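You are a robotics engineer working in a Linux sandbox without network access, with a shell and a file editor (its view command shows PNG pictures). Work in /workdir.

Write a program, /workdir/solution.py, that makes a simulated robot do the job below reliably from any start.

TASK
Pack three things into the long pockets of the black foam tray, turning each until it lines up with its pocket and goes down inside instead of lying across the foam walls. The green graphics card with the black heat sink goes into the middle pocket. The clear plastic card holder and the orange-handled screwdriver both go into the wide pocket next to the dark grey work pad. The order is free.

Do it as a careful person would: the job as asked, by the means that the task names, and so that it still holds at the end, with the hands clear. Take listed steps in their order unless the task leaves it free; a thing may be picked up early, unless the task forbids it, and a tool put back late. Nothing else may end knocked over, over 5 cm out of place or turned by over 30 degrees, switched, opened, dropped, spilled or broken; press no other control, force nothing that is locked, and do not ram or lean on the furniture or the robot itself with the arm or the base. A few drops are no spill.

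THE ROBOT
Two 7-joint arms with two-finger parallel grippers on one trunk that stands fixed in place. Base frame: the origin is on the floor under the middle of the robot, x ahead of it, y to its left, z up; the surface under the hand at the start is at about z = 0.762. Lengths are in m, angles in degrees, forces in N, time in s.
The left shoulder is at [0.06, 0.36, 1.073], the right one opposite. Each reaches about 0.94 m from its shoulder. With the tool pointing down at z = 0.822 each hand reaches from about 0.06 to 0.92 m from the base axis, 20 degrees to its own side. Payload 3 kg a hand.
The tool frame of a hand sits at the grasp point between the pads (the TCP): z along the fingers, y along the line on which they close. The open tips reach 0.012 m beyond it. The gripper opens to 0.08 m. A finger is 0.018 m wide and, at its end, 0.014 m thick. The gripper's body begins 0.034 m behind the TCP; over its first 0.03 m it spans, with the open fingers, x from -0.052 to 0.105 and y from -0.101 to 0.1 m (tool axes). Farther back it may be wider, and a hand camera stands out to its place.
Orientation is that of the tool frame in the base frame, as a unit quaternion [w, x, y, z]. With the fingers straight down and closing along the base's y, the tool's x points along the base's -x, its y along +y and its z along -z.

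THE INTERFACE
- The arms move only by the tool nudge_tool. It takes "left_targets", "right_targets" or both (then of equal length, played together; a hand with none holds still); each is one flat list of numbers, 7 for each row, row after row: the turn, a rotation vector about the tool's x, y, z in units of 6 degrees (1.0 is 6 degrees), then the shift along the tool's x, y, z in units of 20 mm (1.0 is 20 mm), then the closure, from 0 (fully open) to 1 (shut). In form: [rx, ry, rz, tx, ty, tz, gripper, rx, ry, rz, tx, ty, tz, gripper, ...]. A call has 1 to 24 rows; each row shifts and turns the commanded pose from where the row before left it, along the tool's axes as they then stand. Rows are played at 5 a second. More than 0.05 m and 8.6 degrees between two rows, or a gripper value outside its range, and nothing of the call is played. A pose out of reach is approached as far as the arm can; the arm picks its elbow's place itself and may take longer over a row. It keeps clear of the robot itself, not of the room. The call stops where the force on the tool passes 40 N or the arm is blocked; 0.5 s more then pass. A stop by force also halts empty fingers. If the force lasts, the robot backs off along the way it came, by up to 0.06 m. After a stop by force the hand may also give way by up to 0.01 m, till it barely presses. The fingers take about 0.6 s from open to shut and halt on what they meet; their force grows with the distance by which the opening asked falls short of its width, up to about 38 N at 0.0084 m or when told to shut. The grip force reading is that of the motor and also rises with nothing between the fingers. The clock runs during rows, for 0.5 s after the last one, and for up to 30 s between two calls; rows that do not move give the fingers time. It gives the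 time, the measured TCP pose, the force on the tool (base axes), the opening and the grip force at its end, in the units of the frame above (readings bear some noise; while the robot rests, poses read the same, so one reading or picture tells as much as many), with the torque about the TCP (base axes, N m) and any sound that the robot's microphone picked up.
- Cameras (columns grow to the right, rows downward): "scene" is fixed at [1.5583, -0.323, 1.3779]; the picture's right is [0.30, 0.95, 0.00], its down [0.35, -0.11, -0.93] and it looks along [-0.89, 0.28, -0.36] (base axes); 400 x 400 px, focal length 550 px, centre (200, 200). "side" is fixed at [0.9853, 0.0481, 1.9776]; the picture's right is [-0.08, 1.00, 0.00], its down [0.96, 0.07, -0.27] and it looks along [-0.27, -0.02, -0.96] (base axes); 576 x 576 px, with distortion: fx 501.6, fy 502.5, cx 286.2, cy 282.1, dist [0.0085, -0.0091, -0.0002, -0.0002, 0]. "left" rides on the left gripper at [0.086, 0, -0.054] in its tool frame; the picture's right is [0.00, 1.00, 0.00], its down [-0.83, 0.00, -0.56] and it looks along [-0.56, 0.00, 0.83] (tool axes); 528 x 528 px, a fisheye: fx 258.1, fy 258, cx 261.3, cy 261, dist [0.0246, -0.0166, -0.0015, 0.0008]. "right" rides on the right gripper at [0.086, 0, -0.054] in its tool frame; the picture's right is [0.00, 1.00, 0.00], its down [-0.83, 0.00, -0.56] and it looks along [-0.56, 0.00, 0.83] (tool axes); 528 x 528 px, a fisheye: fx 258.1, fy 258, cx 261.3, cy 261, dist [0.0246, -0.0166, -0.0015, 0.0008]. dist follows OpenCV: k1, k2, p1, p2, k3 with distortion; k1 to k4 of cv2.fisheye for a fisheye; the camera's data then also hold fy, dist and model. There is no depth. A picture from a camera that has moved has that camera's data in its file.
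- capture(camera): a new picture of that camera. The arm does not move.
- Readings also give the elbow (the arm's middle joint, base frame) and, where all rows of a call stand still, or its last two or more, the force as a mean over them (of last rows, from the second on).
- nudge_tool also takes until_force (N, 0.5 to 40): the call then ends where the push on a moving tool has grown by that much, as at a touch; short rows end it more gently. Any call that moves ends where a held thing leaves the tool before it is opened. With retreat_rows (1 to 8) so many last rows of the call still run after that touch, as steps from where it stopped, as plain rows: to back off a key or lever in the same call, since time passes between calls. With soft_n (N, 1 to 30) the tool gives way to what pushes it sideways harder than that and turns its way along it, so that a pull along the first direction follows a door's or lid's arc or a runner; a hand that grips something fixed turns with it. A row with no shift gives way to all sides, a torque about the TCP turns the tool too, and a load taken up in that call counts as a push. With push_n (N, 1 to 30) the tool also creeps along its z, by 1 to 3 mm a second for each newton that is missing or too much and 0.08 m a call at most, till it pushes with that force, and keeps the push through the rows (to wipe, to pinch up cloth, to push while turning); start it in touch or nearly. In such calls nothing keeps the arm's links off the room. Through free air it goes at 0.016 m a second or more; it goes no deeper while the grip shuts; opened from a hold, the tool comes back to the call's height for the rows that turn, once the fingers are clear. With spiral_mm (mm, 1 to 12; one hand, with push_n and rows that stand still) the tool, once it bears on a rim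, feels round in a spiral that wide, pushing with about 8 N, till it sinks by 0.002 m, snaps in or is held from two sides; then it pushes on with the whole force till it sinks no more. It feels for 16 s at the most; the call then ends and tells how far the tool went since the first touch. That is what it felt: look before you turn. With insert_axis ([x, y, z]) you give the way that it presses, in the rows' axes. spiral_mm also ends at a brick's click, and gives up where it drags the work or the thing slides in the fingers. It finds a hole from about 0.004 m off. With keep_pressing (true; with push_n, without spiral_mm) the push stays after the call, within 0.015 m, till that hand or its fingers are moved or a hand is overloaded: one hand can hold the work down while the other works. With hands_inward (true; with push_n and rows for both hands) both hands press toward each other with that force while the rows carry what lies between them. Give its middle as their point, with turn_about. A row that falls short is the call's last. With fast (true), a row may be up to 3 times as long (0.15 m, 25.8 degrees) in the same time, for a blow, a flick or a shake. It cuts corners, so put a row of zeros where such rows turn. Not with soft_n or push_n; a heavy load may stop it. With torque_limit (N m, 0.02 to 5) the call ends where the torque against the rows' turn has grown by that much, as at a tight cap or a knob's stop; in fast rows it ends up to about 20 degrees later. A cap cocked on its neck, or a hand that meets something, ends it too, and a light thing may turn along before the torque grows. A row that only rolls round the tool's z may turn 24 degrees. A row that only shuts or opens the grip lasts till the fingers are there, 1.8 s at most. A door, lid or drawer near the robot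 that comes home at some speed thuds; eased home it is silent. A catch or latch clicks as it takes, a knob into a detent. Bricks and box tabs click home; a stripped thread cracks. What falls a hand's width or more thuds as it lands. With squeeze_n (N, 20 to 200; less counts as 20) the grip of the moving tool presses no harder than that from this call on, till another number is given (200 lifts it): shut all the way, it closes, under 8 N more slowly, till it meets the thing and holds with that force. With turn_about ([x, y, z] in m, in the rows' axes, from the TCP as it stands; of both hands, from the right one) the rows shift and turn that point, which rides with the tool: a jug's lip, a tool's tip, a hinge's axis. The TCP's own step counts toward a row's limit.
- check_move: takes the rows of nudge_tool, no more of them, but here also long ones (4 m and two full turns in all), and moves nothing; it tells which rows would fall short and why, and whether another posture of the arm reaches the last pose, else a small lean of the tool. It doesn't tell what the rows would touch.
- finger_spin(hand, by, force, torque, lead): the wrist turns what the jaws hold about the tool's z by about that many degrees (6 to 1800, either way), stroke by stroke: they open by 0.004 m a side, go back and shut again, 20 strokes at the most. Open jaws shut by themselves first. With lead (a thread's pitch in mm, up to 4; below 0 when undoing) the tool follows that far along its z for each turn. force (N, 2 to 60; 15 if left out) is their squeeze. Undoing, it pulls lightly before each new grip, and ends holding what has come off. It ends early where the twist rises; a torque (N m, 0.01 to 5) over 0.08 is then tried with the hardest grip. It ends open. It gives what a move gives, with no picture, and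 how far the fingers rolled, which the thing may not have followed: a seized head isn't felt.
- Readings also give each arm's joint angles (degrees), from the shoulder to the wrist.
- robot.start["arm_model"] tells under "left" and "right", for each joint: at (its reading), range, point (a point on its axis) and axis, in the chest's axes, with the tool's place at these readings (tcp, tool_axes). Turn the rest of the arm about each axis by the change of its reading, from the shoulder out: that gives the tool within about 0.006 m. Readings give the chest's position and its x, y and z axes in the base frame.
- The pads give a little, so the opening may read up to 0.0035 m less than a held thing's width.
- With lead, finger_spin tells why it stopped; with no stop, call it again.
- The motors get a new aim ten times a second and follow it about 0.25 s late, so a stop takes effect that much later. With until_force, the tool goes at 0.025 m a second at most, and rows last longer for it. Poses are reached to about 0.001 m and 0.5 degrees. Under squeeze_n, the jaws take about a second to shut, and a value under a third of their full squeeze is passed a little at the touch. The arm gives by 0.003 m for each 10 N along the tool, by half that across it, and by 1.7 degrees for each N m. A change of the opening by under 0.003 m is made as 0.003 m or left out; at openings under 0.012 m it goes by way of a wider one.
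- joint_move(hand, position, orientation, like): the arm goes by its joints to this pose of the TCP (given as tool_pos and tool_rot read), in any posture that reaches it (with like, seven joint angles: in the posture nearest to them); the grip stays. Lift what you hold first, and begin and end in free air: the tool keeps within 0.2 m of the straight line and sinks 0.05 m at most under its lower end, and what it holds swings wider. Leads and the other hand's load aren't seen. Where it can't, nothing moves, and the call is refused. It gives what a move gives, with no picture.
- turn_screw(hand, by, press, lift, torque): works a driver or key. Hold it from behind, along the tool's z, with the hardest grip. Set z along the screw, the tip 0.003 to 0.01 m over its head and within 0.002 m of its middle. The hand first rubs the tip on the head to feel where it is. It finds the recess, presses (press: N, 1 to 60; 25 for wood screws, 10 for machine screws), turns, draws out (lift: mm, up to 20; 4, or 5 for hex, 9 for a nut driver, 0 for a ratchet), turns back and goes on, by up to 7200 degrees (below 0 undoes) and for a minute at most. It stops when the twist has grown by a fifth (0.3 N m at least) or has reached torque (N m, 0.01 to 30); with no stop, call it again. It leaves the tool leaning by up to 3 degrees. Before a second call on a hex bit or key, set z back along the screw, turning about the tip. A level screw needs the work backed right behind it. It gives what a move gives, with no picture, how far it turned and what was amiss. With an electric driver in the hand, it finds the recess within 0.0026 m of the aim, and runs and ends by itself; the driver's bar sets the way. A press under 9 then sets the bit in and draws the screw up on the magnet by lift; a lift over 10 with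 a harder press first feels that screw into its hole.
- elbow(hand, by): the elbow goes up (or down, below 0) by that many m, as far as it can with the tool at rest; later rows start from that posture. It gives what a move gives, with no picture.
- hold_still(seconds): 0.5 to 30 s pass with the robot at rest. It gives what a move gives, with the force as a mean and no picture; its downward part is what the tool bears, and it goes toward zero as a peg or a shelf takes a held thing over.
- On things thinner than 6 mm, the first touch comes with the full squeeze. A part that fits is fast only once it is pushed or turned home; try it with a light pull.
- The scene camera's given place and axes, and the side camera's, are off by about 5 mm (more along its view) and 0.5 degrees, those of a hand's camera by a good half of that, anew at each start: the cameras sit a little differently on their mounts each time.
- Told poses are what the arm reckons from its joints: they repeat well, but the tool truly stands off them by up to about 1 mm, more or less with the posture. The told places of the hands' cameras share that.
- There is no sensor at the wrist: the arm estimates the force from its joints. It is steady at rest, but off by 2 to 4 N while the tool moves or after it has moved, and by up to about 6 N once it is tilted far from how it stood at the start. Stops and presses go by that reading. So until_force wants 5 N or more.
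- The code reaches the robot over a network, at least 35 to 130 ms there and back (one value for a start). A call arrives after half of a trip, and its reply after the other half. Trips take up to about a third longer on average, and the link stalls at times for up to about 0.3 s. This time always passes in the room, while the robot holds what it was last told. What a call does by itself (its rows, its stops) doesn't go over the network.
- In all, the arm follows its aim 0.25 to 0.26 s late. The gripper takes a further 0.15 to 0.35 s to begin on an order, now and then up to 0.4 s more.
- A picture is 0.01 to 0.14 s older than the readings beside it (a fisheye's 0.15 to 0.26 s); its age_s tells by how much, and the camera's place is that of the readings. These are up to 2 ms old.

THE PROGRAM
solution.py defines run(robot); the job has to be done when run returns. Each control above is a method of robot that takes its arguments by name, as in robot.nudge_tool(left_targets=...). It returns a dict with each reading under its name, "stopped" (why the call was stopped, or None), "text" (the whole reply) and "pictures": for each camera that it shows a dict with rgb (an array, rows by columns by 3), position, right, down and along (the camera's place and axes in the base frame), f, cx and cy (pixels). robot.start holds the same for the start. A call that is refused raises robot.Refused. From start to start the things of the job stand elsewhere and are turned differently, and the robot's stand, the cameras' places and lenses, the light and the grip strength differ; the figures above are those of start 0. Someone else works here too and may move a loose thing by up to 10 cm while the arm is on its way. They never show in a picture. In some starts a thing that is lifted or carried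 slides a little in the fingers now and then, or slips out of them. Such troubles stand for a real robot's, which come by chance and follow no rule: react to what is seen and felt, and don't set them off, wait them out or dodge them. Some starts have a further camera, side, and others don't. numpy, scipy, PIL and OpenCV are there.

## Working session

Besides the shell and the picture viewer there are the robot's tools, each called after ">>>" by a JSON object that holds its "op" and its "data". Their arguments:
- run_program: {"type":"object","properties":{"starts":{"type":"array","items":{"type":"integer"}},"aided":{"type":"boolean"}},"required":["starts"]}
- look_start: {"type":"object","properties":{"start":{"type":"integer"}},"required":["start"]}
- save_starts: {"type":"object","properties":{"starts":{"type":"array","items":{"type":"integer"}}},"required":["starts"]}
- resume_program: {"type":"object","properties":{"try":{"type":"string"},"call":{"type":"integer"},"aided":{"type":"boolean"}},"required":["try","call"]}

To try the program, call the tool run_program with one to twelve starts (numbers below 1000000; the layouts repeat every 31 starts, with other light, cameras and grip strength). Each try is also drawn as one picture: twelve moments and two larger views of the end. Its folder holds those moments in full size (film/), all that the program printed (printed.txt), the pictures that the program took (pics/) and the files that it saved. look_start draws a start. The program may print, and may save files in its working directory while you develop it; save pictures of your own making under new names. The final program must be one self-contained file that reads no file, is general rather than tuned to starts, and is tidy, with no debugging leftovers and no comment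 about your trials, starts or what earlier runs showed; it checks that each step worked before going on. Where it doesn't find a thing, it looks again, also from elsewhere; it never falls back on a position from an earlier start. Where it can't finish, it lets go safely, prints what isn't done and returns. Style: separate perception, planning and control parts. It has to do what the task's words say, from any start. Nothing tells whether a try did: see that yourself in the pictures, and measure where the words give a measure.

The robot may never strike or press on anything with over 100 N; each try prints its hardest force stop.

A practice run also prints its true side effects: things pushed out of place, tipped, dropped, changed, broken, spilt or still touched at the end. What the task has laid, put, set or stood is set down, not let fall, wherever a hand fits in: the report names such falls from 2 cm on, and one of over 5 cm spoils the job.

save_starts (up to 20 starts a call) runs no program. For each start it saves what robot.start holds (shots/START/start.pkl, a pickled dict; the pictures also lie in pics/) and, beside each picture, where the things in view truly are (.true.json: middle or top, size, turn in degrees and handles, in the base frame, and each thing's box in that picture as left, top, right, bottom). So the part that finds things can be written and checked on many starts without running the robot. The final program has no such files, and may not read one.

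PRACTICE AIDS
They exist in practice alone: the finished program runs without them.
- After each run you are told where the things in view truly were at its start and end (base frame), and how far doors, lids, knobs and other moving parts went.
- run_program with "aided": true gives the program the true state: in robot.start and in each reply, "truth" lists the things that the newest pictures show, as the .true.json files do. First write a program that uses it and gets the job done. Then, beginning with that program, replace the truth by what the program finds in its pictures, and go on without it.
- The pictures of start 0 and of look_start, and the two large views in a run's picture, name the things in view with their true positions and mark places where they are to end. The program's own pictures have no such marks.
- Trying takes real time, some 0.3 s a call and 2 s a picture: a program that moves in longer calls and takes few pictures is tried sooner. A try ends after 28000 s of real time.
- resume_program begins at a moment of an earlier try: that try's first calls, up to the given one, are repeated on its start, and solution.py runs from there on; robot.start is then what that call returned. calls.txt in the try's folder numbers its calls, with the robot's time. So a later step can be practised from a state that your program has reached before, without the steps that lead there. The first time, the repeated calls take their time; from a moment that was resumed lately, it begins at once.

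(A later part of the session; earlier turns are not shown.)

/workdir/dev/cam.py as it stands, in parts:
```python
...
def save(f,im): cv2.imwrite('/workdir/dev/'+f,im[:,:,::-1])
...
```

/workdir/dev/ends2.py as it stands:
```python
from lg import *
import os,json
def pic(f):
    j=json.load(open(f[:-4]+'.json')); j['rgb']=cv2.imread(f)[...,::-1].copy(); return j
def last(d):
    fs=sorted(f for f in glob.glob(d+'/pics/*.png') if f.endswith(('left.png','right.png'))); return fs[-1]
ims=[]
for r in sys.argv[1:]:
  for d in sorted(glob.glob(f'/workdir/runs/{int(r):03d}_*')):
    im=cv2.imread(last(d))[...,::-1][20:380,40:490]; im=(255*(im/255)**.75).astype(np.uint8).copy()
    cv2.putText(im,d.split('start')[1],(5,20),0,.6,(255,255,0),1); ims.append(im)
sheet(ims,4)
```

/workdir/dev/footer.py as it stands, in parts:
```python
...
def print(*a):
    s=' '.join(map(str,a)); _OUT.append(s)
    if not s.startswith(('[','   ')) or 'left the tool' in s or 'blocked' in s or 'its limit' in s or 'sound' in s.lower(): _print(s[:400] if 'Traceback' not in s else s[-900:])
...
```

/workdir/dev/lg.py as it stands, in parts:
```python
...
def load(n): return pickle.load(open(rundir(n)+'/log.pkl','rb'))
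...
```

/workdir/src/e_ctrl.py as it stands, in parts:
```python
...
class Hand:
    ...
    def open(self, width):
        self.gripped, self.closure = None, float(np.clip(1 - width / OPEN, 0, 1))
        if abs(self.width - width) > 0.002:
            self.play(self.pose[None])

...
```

View /workdir/dev/m327.png

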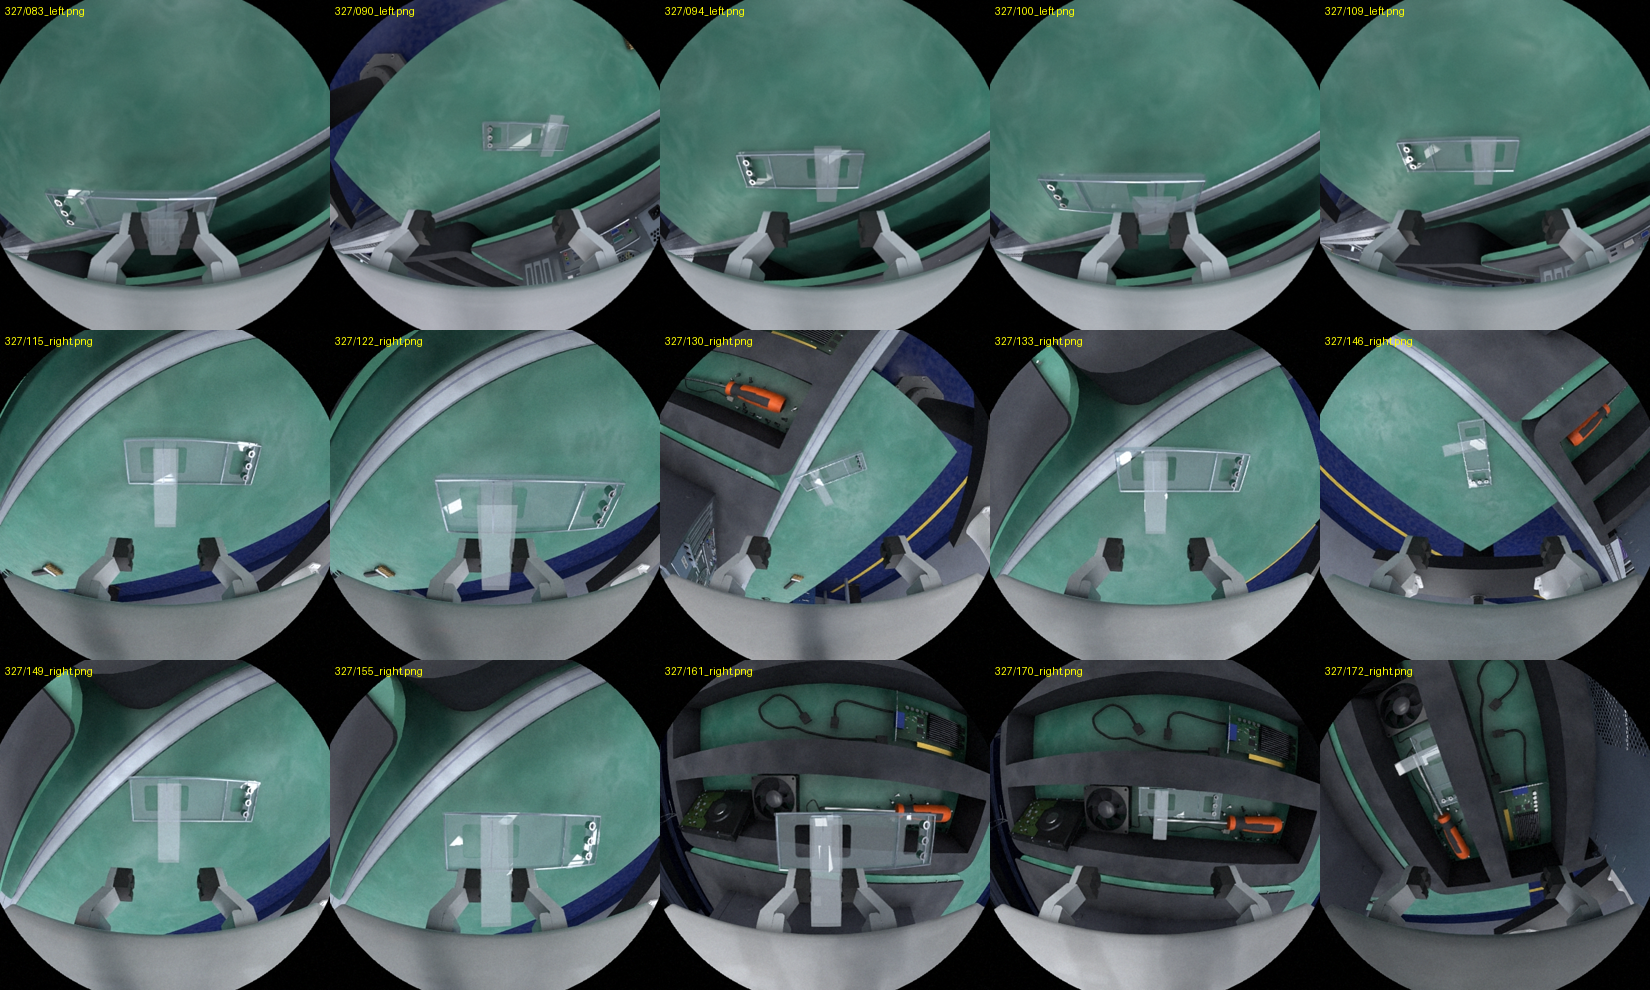

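>>> {"op": "run_program", "data": {"starts": [334,335,336,337,338,339,340,5017,20483,77712,314159,902117]}}

```text
start 334: the program ran to its end; ended at 234 s after 95 calls; force stops 0; side effects: none; picture: runs/030_start334/film.png
truly, at the start (base frame, m): graphics card middle [0.689, 0.092, 0.77], turned -135.0 degrees; foam tray cable pocket top [0.852, -0.423, 0.777], turned -135.0 degrees; cross screwdriver middle [0.975, -0.164, 0.871], turned -47.0 degrees; foam tray screw pocket top [0.953, -0.322, 0.777], turned -135.0 degrees; clear card holder middle [0.801, 0.215, 0.784], turned 21.0 degrees; side panel middle [0.705, -0.464, 0.935], turned 45.0 degrees
truly, at the end (base frame, m): graphics card middle [0.716, -0.292, 0.788], turned 136.0 degrees; foam tray cable pocket top [0.852, -0.423, 0.777], turned -135.0 degrees; cross screwdriver middle [0.846, -0.235, 0.789], turned -60.0 degrees; foam tray screw pocket top [0.953, -0.322, 0.777], turned -135.0 degrees; clear card holder middle [0.906, -0.269, 0.805], turned -136.0 degrees; side panel middle [0.705, -0.464, 0.935], turned 45.0 degrees
truly, parts that move: fan rotor turns from 0 (shut) to 360 (open) degrees: -0 at the start, -0 to -0 on the way, -0 at the end; processor fan rotor turns from 0 (shut) to 360 (open) degrees: -0 at the start, -0 to -0 on the way, -0 at the end; power supply fan rotor turns from 0 (shut) to 360 (open) degrees: 0 at the start, 0 to 0 on the way, 0 at the end
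All three things are packed.

start 335: the program ran to its end; ended at 228 s after 94 calls; force stops 0; side effects: none; picture: runs/030_start335/film.png
truly, at the start (base frame, m): graphics card middle [0.689, 0.092, 0.77], turned -135.0 degrees; foam tray cable pocket top [0.852, -0.423, 0.777], turned -135.0 degrees; cross screwdriver middle [0.975, -0.164, 0.871], turned -47.0 degrees; foam tray screw pocket top [0.953, -0.322, 0.777], turned -135.0 degrees; clear card holder middle [0.766, 0.239, 0.784], turned -131.0 degrees; side panel middle [0.705, -0.464, 0.935], turned 45.0 degrees; wide drive power plug middle [0.749, -0.342, 0.78], turned 52.0 degrees
truly, at the end (base frame, m): graphics card middle [0.719, -0.291, 0.788], turned 134.0 degrees; foam tray cable pocket top [0.852, -0.423, 0.777], turned -135.0 degrees; cross screwdriver middle [0.883, -0.228, 0.79], turned -43.0 degrees; foam tray screw pocket top [0.953, -0.322, 0.777], turned -135.0 degrees; clear card holder middle [0.914, -0.294, 0.806], turned -138.0 degrees; side panel middle [0.705, -0.464, 0.935], turned 45.0 degrees
truly, parts that move: fan rotor turns from 0 (shut) to 360 (open) degrees: -0 at the start, -0 to -0 on the way, -0 at the end; processor fan rotor turns from 0 (shut) to 360 (open) degrees: -0 at the start, -0 to -0 on the way, -0 at the end; power supply fan rotor turns from 0 (shut) to 360 (open) degrees: 0 at the start, 0 to 0 on the way, 0 at the end
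All three things are packed.

start 336: the program ran to its end; ended at 248 s after 104 calls; force stops 0; side effects: none; picture: runs/030_start336/film.png
truly, at the start (base frame, m): graphics card middle [0.618, 0.092, 0.77], turned -135.0 degrees; foam tray cable pocket top [0.781, -0.423, 0.777], turned -135.0 degrees; cross screwdriver middle [0.904, -0.164, 0.871], turned -47.0 degrees; foam tray screw pocket top [0.882, -0.322, 0.777], turned -135.0 degrees; clear card holder middle [0.853, 0.195, 0.784], turned 30.0 degrees; side panel middle [0.634, -0.464, 0.935], turned 45.0 degrees; wide drive power plug middle [0.678, -0.342, 0.78], turned 52.0 degrees; data plug middle [0.744, -0.33, 0.78], turned 50.0 degrees; drive power cable middle [0.73, -0.389, 0.779]
truly, at the end (base frame, m): graphics card middle [0.642, -0.297, 0.788], turned 135.0 degrees; foam tray cable pocket top [0.781, -0.423, 0.777], turned -135.0 degrees; cross screwdriver middle [0.812, -0.203, 0.79], turned -43.0 degrees; foam tray screw pocket top [0.882, -0.322, 0.777], turned -135.0 degrees; clear card holder middle [0.78, -0.234, 0.807], turned 46.0 degrees; side panel middle [0.634, -0.464, 0.935], turned 45.0 degrees
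truly, parts that move: fan rotor turns from 0 (shut) to 360 (open) degrees: -0 at the start, -0 to -0 on the way, -0 at the end; processor fan rotor turns from 0 (shut) to 360 (open) degrees: -0 at the start, -0 to -0 on the way, -0 at the end; power supply fan rotor turns from 0 (shut) to 360 (open) degrees: 0 at the start, 0 to 0 on the way, 0 at the end
Trouble with the card holder: it has slipped.
All three things are packed.

start 337: the program ran to its end; ended at 240 s after 92 calls; force stops 0; side effects: none; picture: runs/030_start337/film.png
truly, at the start (base frame, m): graphics card middle [0.583, 0.128, 0.77], turned -135.0 degrees; foam tray cable pocket top [0.746, -0.388, 0.777], turned -135.0 degrees; cross screwdriver middle [0.869, -0.129, 0.871], turned -47.0 degrees; foam tray screw pocket top [0.847, -0.286, 0.777], turned -135.0 degrees; clear card holder middle [0.734, 0.331, 0.784], turned 49.0 degrees; side panel middle [0.599, -0.429, 0.935], turned 45.0 degrees; wide drive power plug middle [0.643, -0.306, 0.78], turned 52.0 degrees; drive power cable middle [0.694, -0.354, 0.779]; data plug middle [0.708, -0.294, 0.78], turned 50.0 degrees; narrow supply plug middle [0.746, -0.363, 0.78], turned -46.0 degrees
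truly, at the end (base frame, m): graphics card middle [0.612, -0.257, 0.788], turned 139.0 degrees; foam tray cable pocket top [0.746, -0.388, 0.777], turned -135.0 degrees; cross screwdriver middle [0.758, -0.202, 0.788], turned -40.0 degrees; foam tray screw pocket top [0.847, -0.286, 0.777], turned -135.0 degrees; clear card holder middle [0.803, -0.254, 0.809], turned 50.0 degrees; side panel middle [0.599, -0.429, 0.935], turned 45.0 degrees
truly, parts that move: fan rotor turns from 0 (shut) to 360 (open) degrees: -0 at the start, -0 to -0 on the way, -0 at the end; processor fan rotor turns from 0 (shut) to 360 (open) degrees: -0 at the start, -0 to -0 on the way, -0 at the end; power supply fan rotor turns from 0 (shut) to 360 (open) degrees: 0 at the start, 0 to 0 on the way, 0 at the end
All three things are packed.

start 338: the program ran to its end; ended at 238 s after 96 calls; force stops 0; side effects: none; picture: runs/030_start338/film.png
truly, at the start (base frame, m): graphics card middle [0.654, 0.128, 0.77], turned -135.0 degrees; foam tray cable pocket top [0.816, -0.388, 0.777], turned -135.0 degrees; cross screwdriver middle [0.94, -0.128, 0.871], turned -47.0 degrees; foam tray screw pocket top [0.918, -0.286, 0.777], turned -135.0 degrees; clear card holder middle [0.817, 0.195, 0.784], turned -12.0 degrees; side panel middle [0.67, -0.429, 0.935], turned 45.0 degrees; wide drive power plug middle [0.713, -0.306, 0.78], turned 52.0 degrees; data plug middle [0.779, -0.294, 0.78], turned 50.0 degrees; drive power cable middle [0.765, -0.354, 0.779]; narrow supply plug middle [0.817, -0.363, 0.78], turned -46.0 degrees; fan plug middle [0.843, -0.17, 0.78], turned 42.0 degrees; data plug middle [0.845, -0.401, 0.78], turned -10.0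 degrees; data cable middle [0.852, -0.406, 0.779]; card slot cover middle [0.965, 0.019, 0.921], turned -132.0 degrees
truly, at the end (base frame, m): graphics card middle [0.685, -0.256, 0.788], turned 134.0 degrees; foam tray cable pocket top [0.816, -0.388, 0.777], turned -135.0 degrees; cross screwdriver middle [0.834, -0.185, 0.79], turned -36.0 degrees; foam tray screw pocket top [0.918, -0.286, 0.777], turned -135.0 degrees; clear card holder middle [0.877, -0.254, 0.806], turned -135.0 degrees; side panel middle [0.67, -0.429, 0.935], turned 45.0 degrees
truly, parts that move: fan rotor turns from 0 (shut) to 360 (open) degrees: -0 at the start, -0 to -0 on the way, -0 at the end; processor fan rotor turns from 0 (shut) to 360 (open) degrees: -0 at the start, -0 to -0 on the way, -0 at the end
All three things are packed.

start 339: the program ran to its end; ended at 267 s after 111 calls; force stops 0; side effects: none; picture: runs/030_start339/film.png
truly, at the start (base frame, m): graphics card middle [0.654, 0.128, 0.77], turned -135.0 degrees; foam tray cable pocket top [0.816, -0.388, 0.777], turned -135.0 degrees; cross screwdriver middle [0.94, -0.128, 0.871], turned -47.0 degrees; foam tray screw pocket top [0.918, -0.286, 0.777], turned -135.0 degrees; clear card holder middle [0.782, 0.182, 0.784], turned 65.0 degrees; side panel middle [0.67, -0.429, 0.935], turned 45.0 degrees; wide drive power plug middle [0.713, -0.306, 0.78], turned 52.0 degrees; data plug middle [0.779, -0.294, 0.78], turned 50.0 degrees; drive power cable middle [0.765, -0.354, 0.779]; narrow supply plug middle [0.817, -0.363, 0.78], turned -46.0 degrees; fan plug middle [0.843, -0.17, 0.78], turned 42.0 degrees; card slot cover middle [0.965, 0.019, 0.921],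 turned -132.0 degrees
truly, at the end (base frame, m): graphics card middle [0.682, -0.257, 0.788], turned 139.0 degrees; foam tray cable pocket top [0.816, -0.388, 0.777], turned -135.0 degrees; cross screwdriver middle [0.815, -0.205, 0.789], turned -60.0 degrees; foam tray screw pocket top [0.918, -0.286, 0.777], turned -135.0 degrees; clear card holder middle [0.879, -0.248, 0.804], turned -143.0 degrees; side panel middle [0.67, -0.429, 0.935], turned 45.0 degrees
truly, parts that move: fan rotor turns from 0 (shut) to 360 (open) degrees: -0 at the start, -0 to -0 on the way, -0 at the end; processor fan rotor turns from 0 (shut) to 360 (open) degrees: -0 at the start, -0 to -0 on the way, -0 at the end; power supply fan rotor turns from 0 (shut) to 360 (open) degrees: 0 at the start, 0 to 0 on the way, 0 at the end
Trouble with the card holder: it has slipped.
All three things are packed.

start 340: the program ran to its end; ended at 230 s after 95 calls; force stops 0; side effects: none; picture: runs/030_start340/film.png
truly, at the start (base frame, m): graphics card middle [0.654, 0.057, 0.77], turned -135.0 degrees; foam tray cable pocket top [0.816, -0.459, 0.777], turned -135.0 degrees; cross screwdriver middle [0.94, -0.199, 0.871], turned -47.0 degrees; foam tray screw pocket top [0.918, -0.357, 0.777], turned -135.0 degrees; clear card holder middle [0.748, 0.18, 0.784], turned 3.0 degrees; side panel middle [0.67, -0.499, 0.935], turned 45.0 degrees; wide drive power plug middle [0.713, -0.377, 0.78], turned 52.0 degrees; data plug middle [0.779, -0.365, 0.78], turned 50.0 degrees; drive power cable middle [0.765, -0.425, 0.779]
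truly, at the end (base frame, m): graphics card middle [0.684, -0.329, 0.788], turned 137.0 degrees; foam tray cable pocket top [0.816, -0.459, 0.777], turned -135.0 degrees; cross screwdriver middle [0.839, -0.267, 0.788], turned -50.0 degrees; foam tray screw pocket top [0.918, -0.357, 0.777], turned -135.0 degrees; clear card holder middle [0.884, -0.324, 0.811], turned -135.0 degrees; side panel middle [0.67, -0.499, 0.935], turned 45.0 degrees
truly, parts that move: fan rotor turns from 0 (shut) to 360 (open) degrees: -0 at the start, -0 to -0 on the way, -0 at the end; processor fan rotor turns from 0 (shut) to 360 (open) degrees: -0 at the start, -0 to -0 on the way, -0 at the end; power supply fan rotor turns from 0 (shut) to 360 (open) degrees: 0 at the start, 0 to 0 on the way, 0 at the end
All three things are packed.

start 5017: the program ran to its end; ended at 234 s after 94 calls; force stops 0; side effects: none; picture: runs/030_start5017/film.png
truly, at the start (base frame, m): graphics card middle [0.618, 0.092, 0.77], turned -135.0 degrees; foam tray cable pocket top [0.781, -0.423, 0.777], turned -135.0 degrees; cross screwdriver middle [0.904, -0.164, 0.871], turned -47.0 degrees; foam tray screw pocket top [0.883, -0.322, 0.777], turned -135.0 degrees; clear card holder middle [0.853, 0.196, 0.784], turned 30.0 degrees; side panel middle [0.634, -0.464, 0.935], turned 45.0 degrees; wide drive power plug middle [0.678, -0.341, 0.78], turned 52.0 degrees; drive power cable middle [0.73, -0.389, 0.779]; data plug middle [0.744, -0.33, 0.78], turned 50.0 degrees
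truly, at the end (base frame, m): graphics card middle [0.646, -0.297, 0.788], turned 134.0 degrees; foam tray cable pocket top [0.781, -0.423, 0.777], turned -135.0 degrees; cross screwdriver middle [0.797, -0.223, 0.793], turned -41.0 degrees; foam tray screw pocket top [0.883, -0.322, 0.777], turned -135.0 degrees; clear card holder middle [0.832, -0.279, 0.803], turned 48.0 degrees; side panel middle [0.634, -0.464, 0.935], turned 45.0 degrees
truly, parts that move: fan rotor turns from 0 (shut) to 360 (open) degrees: -0 at the start, -0 to -0 on the way, -0 at the end; processor fan rotor turns from 0 (shut) to 360 (open) degrees: -0 at the start, -0 to -0 on the way, -0 at the end; power supply fan rotor turns from 0 (shut) to 360 (open) degrees: 0 at the start, 0 to 0 on the way, 0 at the end
All three things are packed.

start 20483: the program ran to its end; ended at 321 s after 132 calls; force stops 0; side effects: none; picture: runs/030_start20483/film.png
truly, at the start (base frame, m): graphics card middle [0.654, 0.128, 0.77], turned -135.0 degrees; foam tray cable pocket top [0.816, -0.388, 0.777], turned -135.0 degrees; cross screwdriver middle [0.94, -0.129, 0.871], turned -47.0 degrees; foam tray screw pocket top [0.918, -0.286, 0.777], turned -135.0 degrees; clear card holder middle [0.788, 0.211, 0.784], turned 88.0 degrees; side panel middle [0.67, -0.429, 0.935], turned 45.0 degrees; wide drive power plug middle [0.713, -0.306, 0.78], turned 52.0 degrees; data plug middle [0.779, -0.294, 0.78], turned 50.0 degrees; drive power cable middle [0.765, -0.354, 0.779]; narrow supply plug middle [0.817, -0.363, 0.78], turned -46.0 degrees; card slot cover middle [0.965, 0.019, 0.921], turned -132.0 degrees; fan plug middle [0.843, -0.17, 0.78],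 turned 42.0 degrees; data plug middle [0.845, -0.401, 0.78], turned -10.0 degrees
truly, at the end (base frame, m): graphics card middle [0.682, -0.266, 0.788], turned 134.0 degrees; foam tray cable pocket top [0.816, -0.388, 0.777], turned -135.0 degrees; cross screwdriver middle [0.822, -0.209, 0.789], turned -57.0 degrees; foam tray screw pocket top [0.918, -0.286, 0.777], turned -135.0 degrees; clear card holder middle [0.875, -0.249, 0.804], turned -140.0 degrees; side panel middle [0.67, -0.429, 0.935], turned 45.0 degrees
truly, parts that move: fan rotor turns from 0 (shut) to 360 (open) degrees: -0 at the start, -0 to -0 on the way, -0 at the end; processor fan rotor turns from 0 (shut) to 360 (open) degrees: -0 at the start, -0 to -0 on the way, -0 at the end; power supply fan rotor turns from 0 (shut) to 360 (open) degrees: 0 at the start, 0 to 0 on the way, 0 at the end; drive cage flap turns from 0 (shut) to 95 (open) degrees: -0 at the start, -0 to -0 on the way, -0 at the end
Trouble with the card holder: it has slipped.
Trouble with the card holder: it has slipped.
All three things are packed.

start 77712: the program ran to its end; ended at 244 s after 101 calls; force stops 0; side effects: none; picture: runs/030_start77712/film.png
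truly, at the start (base frame, m): graphics card middle [0.618, 0.092, 0.77], turned -135.0 degrees; foam tray cable pocket top [0.781, -0.423, 0.777], turned -135.0 degrees; cross screwdriver middle [0.904, -0.164, 0.871], turned -47.0 degrees; foam tray screw pocket top [0.883, -0.322, 0.777], turned -135.0 degrees; clear card holder middle [0.853, 0.196, 0.784], turned 30.0 degrees; side panel middle [0.634, -0.464, 0.935], turned 45.0 degrees; card slot cover middle [0.93, -0.017, 0.921], turned -132.0 degrees; wide drive power plug middle [0.678, -0.341, 0.78], turned 52.0 degrees; drive power cable middle [0.73, -0.389, 0.779]; data plug middle [0.744, -0.33, 0.78], turned 50.0 degrees
truly, at the end (base frame, m): graphics card middle [0.658, -0.304, 0.788], turned 118.0 degrees; foam tray cable pocket top [0.781, -0.423, 0.777], turned -135.0 degrees; cross screwdriver middle [0.784, -0.236, 0.794], turned -46.0 degrees; foam tray screw pocket top [0.883, -0.322, 0.777], turned -135.0 degrees; clear card holder middle [0.853, -0.285, 0.804], turned -140.0 degrees; side panel middle [0.634, -0.464, 0.935], turned 45.0 degrees
truly, parts that move: fan rotor turns from 0 (shut) to 360 (open) degrees: -0 at the start, -0 to -0 on the way, -0 at the end; processor fan rotor turns from 0 (shut) to 360 (open) degrees: -0 at the start, -0 to -0 on the way, -0 at the end; power supply fan rotor turns from 0 (shut) to 360 (open) degrees: 0 at the start, 0 to 0 on the way, 0 at the end
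All three things are packed.

start 314159: the program ran to its end; ended at 229 s after 94 calls; force stops 0; side effects: none; picture: runs/030_start314159/film.png
truly, at the start (base frame, m): graphics card middle [0.689, 0.092, 0.77], turned -135.0 degrees; foam tray cable pocket top [0.852, -0.423, 0.777], turned -135.0 degrees; cross screwdriver middle [0.975, -0.164, 0.871], turned -47.0 degrees; foam tray screw pocket top [0.953, -0.322, 0.777], turned -135.0 degrees; clear card holder middle [0.838, 0.204, 0.784], turned -26.0 degrees; side panel middle [0.705, -0.464, 0.935], turned 45.0 degrees; wide drive power plug middle [0.749, -0.342, 0.78], turned 52.0 degrees; data plug middle [0.814, -0.33, 0.78], turned 50.0 degrees
truly, at the end (base frame, m): graphics card middle [0.72, -0.293, 0.788], turned 137.0 degrees; foam tray cable pocket top [0.852, -0.423, 0.777], turned -135.0 degrees; cross screwdriver middle [0.881, -0.214, 0.794], turned -48.0 degrees; foam tray screw pocket top [0.953, -0.322, 0.777], turned -135.0 degrees; clear card holder middle [0.847, -0.225, 0.806], turned 47.0 degrees; side panel middle [0.705, -0.464, 0.935], turned 45.0 degrees
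truly, parts that move: fan rotor turns from 0 (shut) to 360 (open) degrees: -0 at the start, -0 to -0 on the way, -0 at the end; processor fan rotor turns from 0 (shut) to 360 (open) degrees: -0 at the start, -0 to -0 on the way, -0 at the end
All three things are packed.

start 902117: the program ran to its end; ended at 240 s after 90 calls; force stops 0; side effects: none; picture: runs/030_start902117/film.png
truly, at the start (base frame, m): graphics card middle [0.583, 0.057, 0.77], turned -135.0 degrees; foam tray cable pocket top [0.746, -0.459, 0.777], turned -135.0 degrees; cross screwdriver middle [0.869, -0.199, 0.871], turned -47.0 degrees; foam tray screw pocket top [0.847, -0.357, 0.777], turned -135.0 degrees; clear card holder middle [0.779, 0.163, 0.784], turned 105.0 degrees; side panel middle [0.599, -0.499, 0.935], turned 45.0 degrees; card slot cover middle [0.894, -0.052, 0.921], turned -132.0 degrees; power supply fan rotor middle [1.055, 0.114, 0.963], turned to 0.0 degrees (shut 0.0, open 360.0); wide drive power plug middle [0.643, -0.377, 0.78], turned 52.0 degrees; drive power cable middle [0.694, -0.425, 0.779]; data plug middle [0.708, -0.365, 0.78], turned 50.0 degrees; processor fan rotor middle [1.03, -0.055, 0.924], turned to -0.0 degrees (shut 0.0, open 360.0); narrow supply plug middle [0.746, -0.433, 0.78], turned -46.0 degrees
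truly, at the end (base frame, m): graphics card middle [0.614, -0.327, 0.788], turned 135.0 degrees; foam tray cable pocket top [0.746, -0.459, 0.777], turned -135.0 degrees; cross screwdriver middle [0.759, -0.277, 0.789], turned -46.0 degrees; foam tray screw pocket top [0.847, -0.357, 0.777], turned -135.0 degrees; clear card holder middle [0.808, -0.321, 0.812], turned 43.0 degrees; side panel middle [0.599, -0.499, 0.935], turned 45.0 degrees
truly, parts that move: power supply fan rotor turns from 0 (shut) to 360 (open) degrees: 0 at the start, 0 to 0 on the way, 0 at the end; processor fan rotor turns from 0 (shut) to 360 (open) degrees: -0 at the start, -0 to -0 on the way, -0 at the end; fan rotor turns from 0 (shut) to 360 (open) degrees: -0 at the start, -0 to -0 on the way, -0 at the end
All three things are packed.
```

```bash
cd /workdir/dev && python3 ends2.py 030 && cd .. && python3 - <<'E'
from PIL import Image, ImageDraw
import glob
def sheet(names, out, W=3, S=528):
    ims=[]
    for n in names:
        im=Image.open(n).convert('RGB').resize((S,S)); ImageDraw.Draw(im).text((5,5),n.split('start')[1].replace('/pics',''),fill=(255,255,0)); ims.append(im)
    H=(len(ims)+W-1)//W
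    s=Image.new('RGB',(S*W,S*H))
    for i,im in enumerate(ims): s.paste(im,(S*(i%W),S*(i//W)))
    s.save(out)
f=sorted(glob.glob('runs/030_start77712/pics/*.png')); print([x.split('/')[-1] for x in f])
g=[x for x in f if not x.split('/')[-1].startswith('000')]
sheet(g[1:6]+g[-1:],'dev/m77712.png')
E
head -45 runs/030_start77712/calls.txt | awk '{printf "%s:%s:%s  ", $1,$2,substr($4,1,3)}'
```

```text
['000_left.png', '000_right.png', '000_scene.png', '000_side.png', '007_right.png', '011_right.png', '018_right.png', '024_right.png', '037_right.png', '043_right.png', '049_right.png', '056_right.png', '059_right.png', '069_right.png', '076_left.png', '078_left.png', '084_left.png', '092_left.png', '098_right.png', '104_right.png', '110_right.png', '120_right.png', '124_right.png']
1:17.2:nud  2:18.3:elb  3:21.0:nud  4:23.0:nud  5:23.0:cap  6:29.6:nud  7:30.8:nud  8:30.8:cap  9:32.5:nud  10:36.4:nud  11:38.1:nud  12:41.6:nud  13:41.6:cap  14:44.4:nud  15:49.8:nud  16:52.3:nud  17:53.9:nud  18:53.9:cap  19:55.9:nud  20:57.2:nud  21:58.8:nud  22:64.1:nud  23:66.1:nud  24:67.3:nud  25:72.6:nud  26:74.0:nud  27:75.0:nud  28:75.0:cap  29:83.6:nud  30:84.9:nud  31:86.1:elb  32:87.3:nud  33:87.3:cap  34:91.0:nud  35:92.9:nud  36:94.1:nud  37:95.2:nud  38:95.3:cap  39:98.9:nud  40:102.9:nud  41:104.5:nud  42:107.9:nud  43:107.9:cap  44:110.2:nud  45:110.3:cap  
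```

View /workdir/dev/m.png

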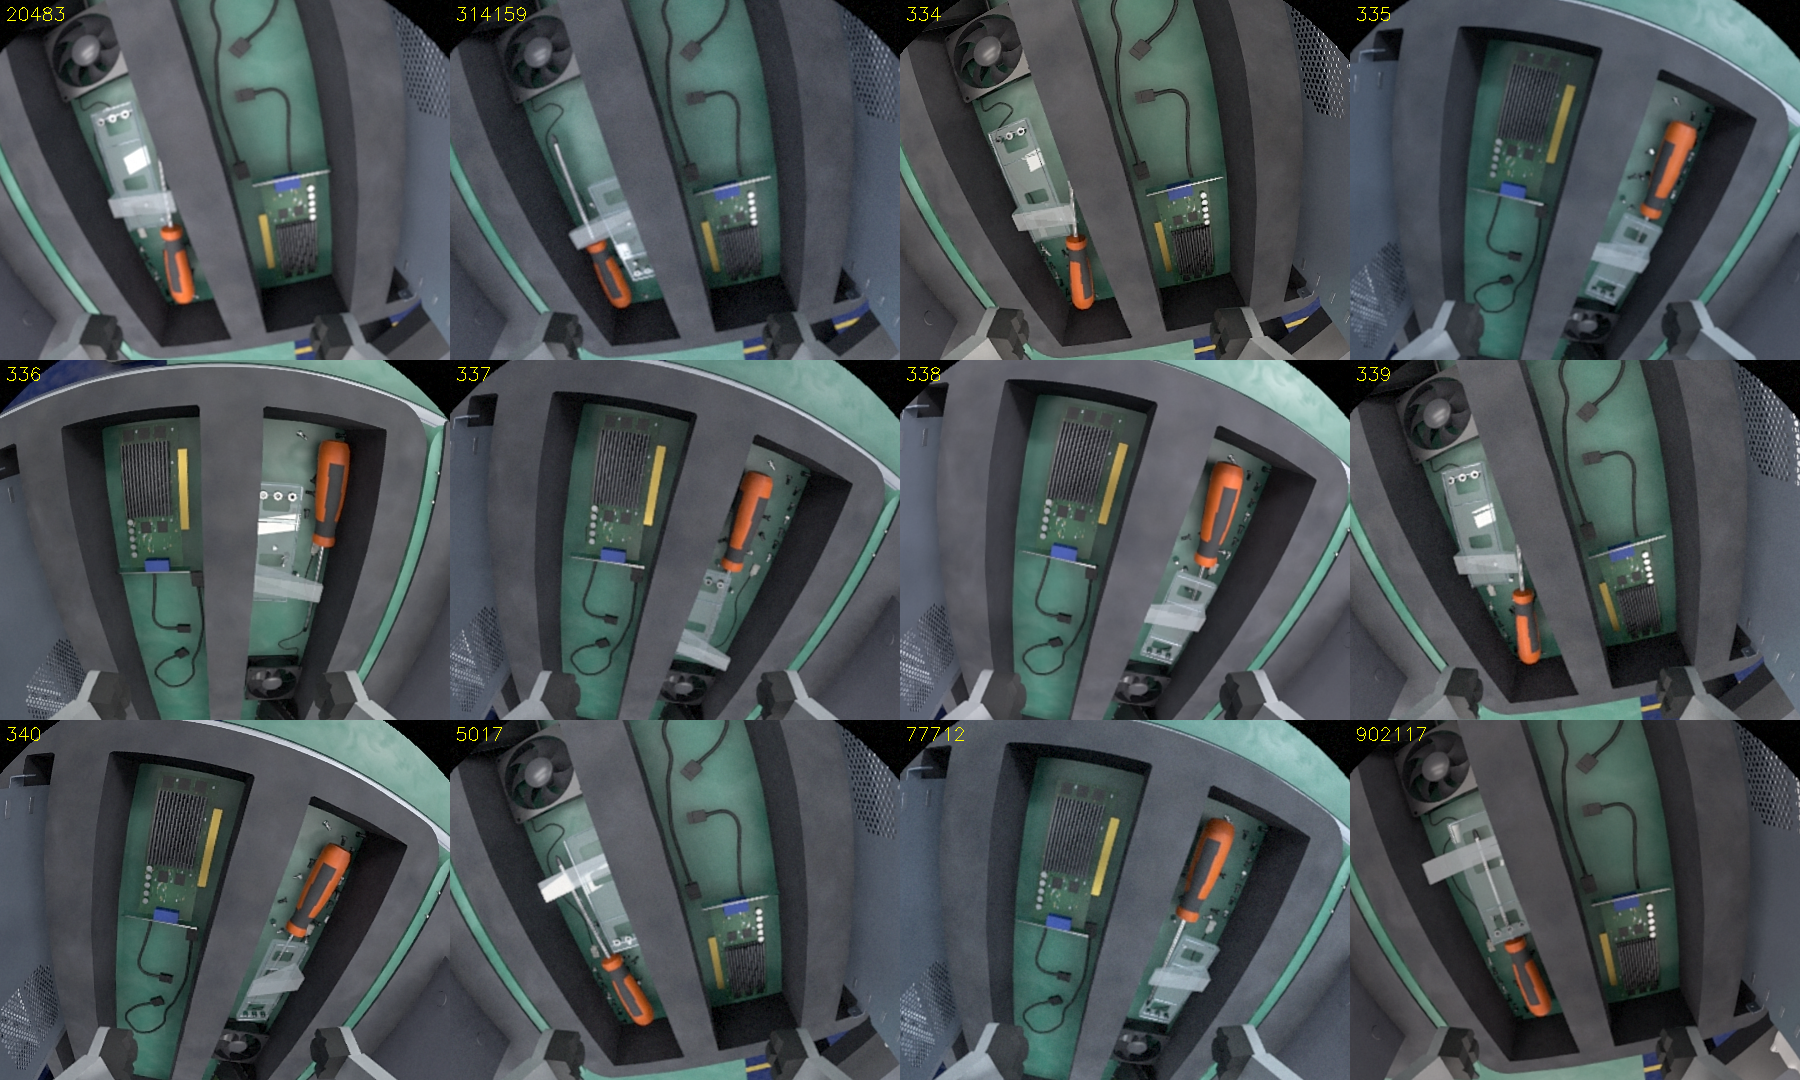

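View /workdir/dev/m77712.png

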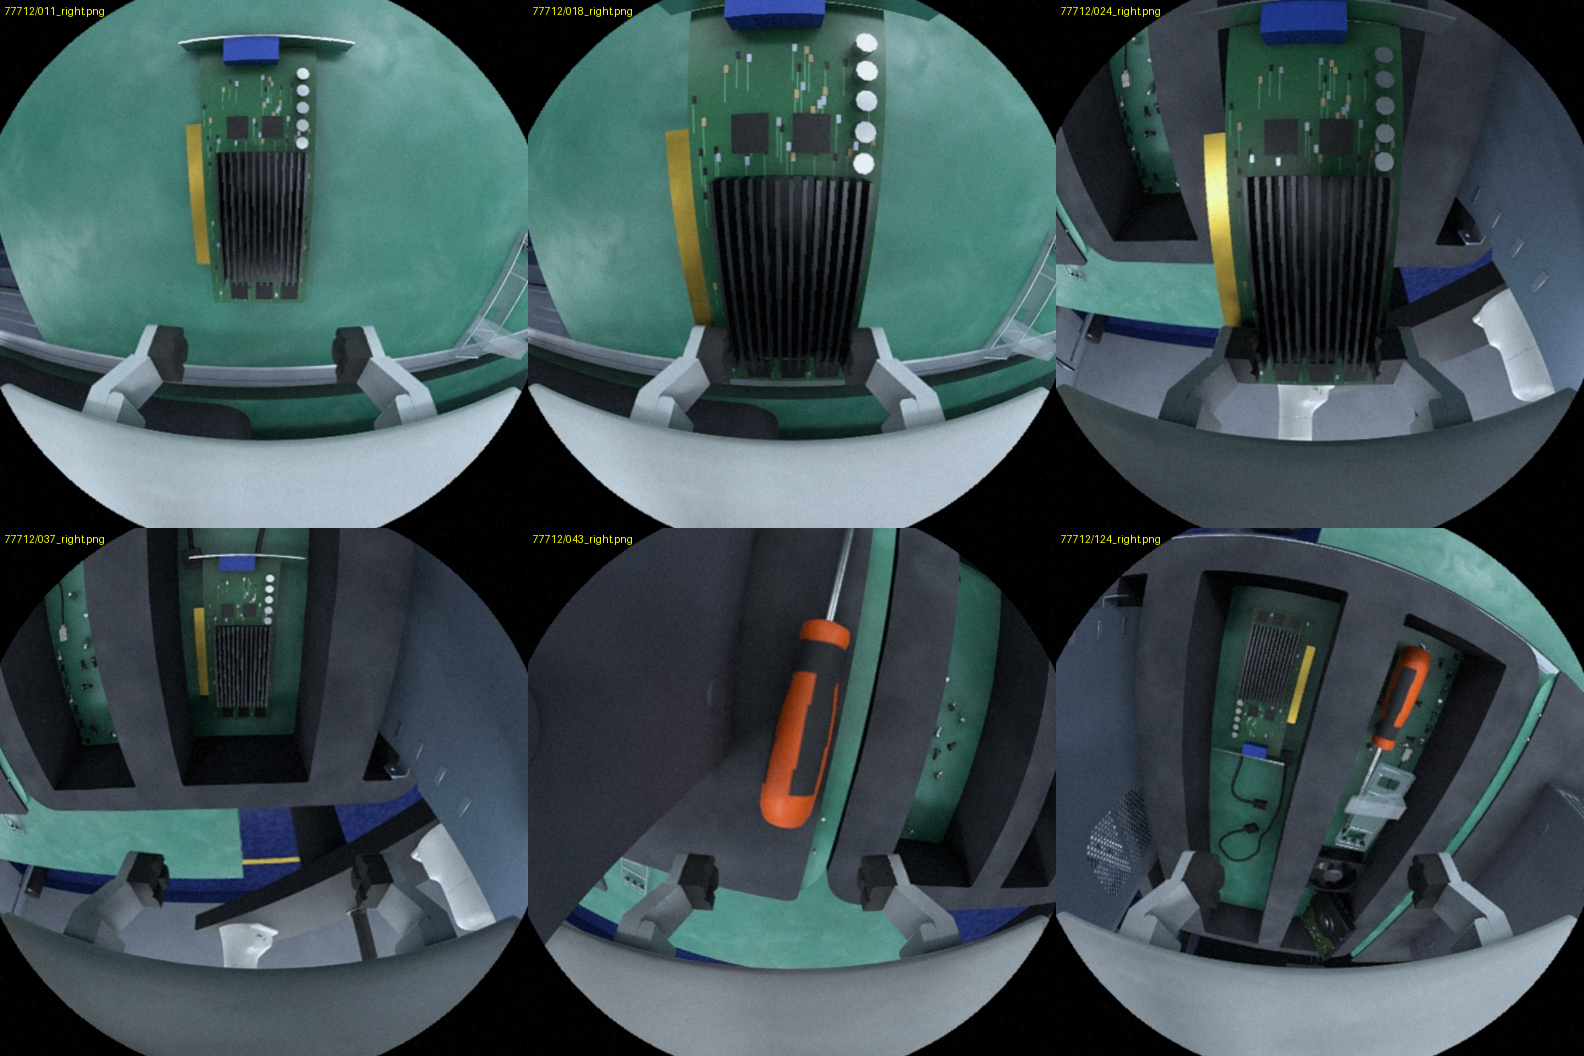

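```bash
cd /workdir && ls runs/030_start77712/film runs/030_start77712 && python3 -c "
from PIL import Image
im=Image.open('runs/030_start77712/film.png'); print(im.size)"
```

```text
runs/030_start77712:
calls.txt
film
film.png
pics
printed.txt
solution.py

runs/030_start77712/film:
00_0s.png
01_23s.png
02_42s.png
03_56s.png
04_84s.png
05_99s.png
06_117s.png
07_136s.png
08_164s.png
09_187s.png
10_222s.png
11_244s.png
(1280, 1000)
```

View /workdir/runs/030_start77712/film.png

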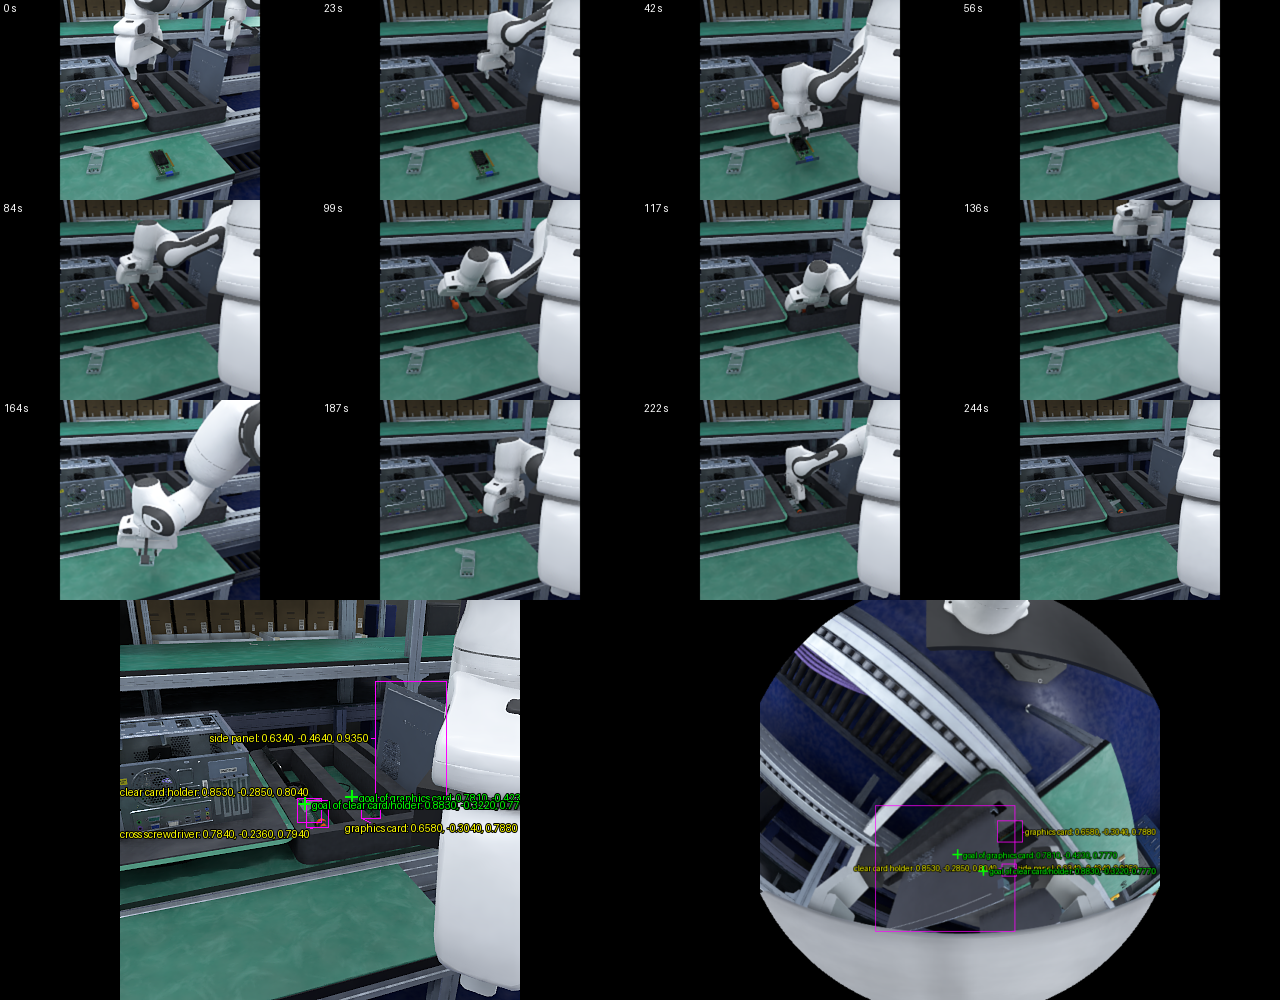

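```bash
cd /workdir && python3 - <<'E'
import cv2, json, glob, numpy as np
for d in sorted(glob.glob('runs/030_*')):
    f=sorted(x for x in glob.glob(d+'/pics/*.png') if x.endswith(('left.png','right.png')))[-1]
    j=json.load(open(f[:-4]+'.json')); im=cv2.imread(f); hsv=cv2.cvtColor(cv2.GaussianBlur(im,(3,3),0),cv2.COLOR_BGR2HSV)
    m=((hsv[...,0]>20)&(hsv[...,0]<36)&(hsv[...,1]>120)&(hsv[...,2]>50)).astype(np.uint8)
    n,l,st,c=cv2.connectedComponentsWithStats(m); k=1+st[1:,4].argmax(); v,u=np.where(l==k)
    K=np.array([[j['f'],0,j['cx']],[0,j.get('fy',j['f']),j['cy']],[0,0,1]])
    p=cv2.fisheye.undistortPoints(np.c_[u,v].astype(float)[:,None],K,np.array(j['dist'],float))[:,0]
    r=p[:,:1]*np.array(j['right'])+p[:,1:]*np.array(j['down'])+np.array(j['along'])
    o=np.array(j['position']); P=(o+r*((0.784-o[2])/r[:,2:]))[:,:2]
    w=np.linalg.svd(P-P.mean(0),full_matrices=False)[2][0]
    print(d.split('start')[1], 'gold edge heading %.1f'%(np.degrees(np.arctan2(w[1],w[0]))%180),'length %.3f'%np.ptp(P@w))
E
tail -5 runs/030_start77712/calls.txt; md5sum solution.py dev/clean_v1.py runs/030_start77712/solution.py; grep -c "it has slipped" runs/0{28,29,30}_*/printed.txt | awk -F: '{s+=$2; if($2>0)n++} END{print s" slips in "n" tries"}'; cat runs/0{28,29,30}_*/printed.txt | sort | uniq -c; grep -nE "open\(.*['\"][rwb]|imwrite|imread|pickle|truth|start [0-9]|TODO|debug" solution.py
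```

```text
20483 gold edge heading 134.2 length 0.081
314159 gold edge heading 136.8 length 0.076
334 gold edge heading 136.6 length 0.075
335 gold edge heading 134.1 length 0.081
336 gold edge heading 134.8 length 0.084
337 gold edge heading 138.8 length 0.084
338 gold edge heading 134.6 length 0.085
339 gold edge heading 139.7 length 0.072
340 gold edge heading 136.8 length 0.082
5017 gold edge heading 134.0 length 0.077
77712 gold edge heading 134.2 length 0.083
902117 gold edge heading 133.9 length 0.075
97 235.8 s elbow
98 235.9 s capture
99 239.6 s nudge_tool
100 242.8 s nudge_tool
101 244.2 s elbow
4e00a198ec1622fe3fa5aa88b8b1503a  solution.py
4e00a198ec1622fe3fa5aa88b8b1503a  dev/clean_v1.py
4e00a198ec1622fe3fa5aa88b8b1503a  runs/030_start77712/solution.py
14 slips in 9 tries
     36 All three things are packed.
     14 Trouble with the card holder: it has slipped.
      3 Trouble with the card holder: it is no longer where it was.
      1 Trouble with the card holder: the fingers have not got it.
      1 Trouble with the screwdriver: no hand can take it as it lies.
```

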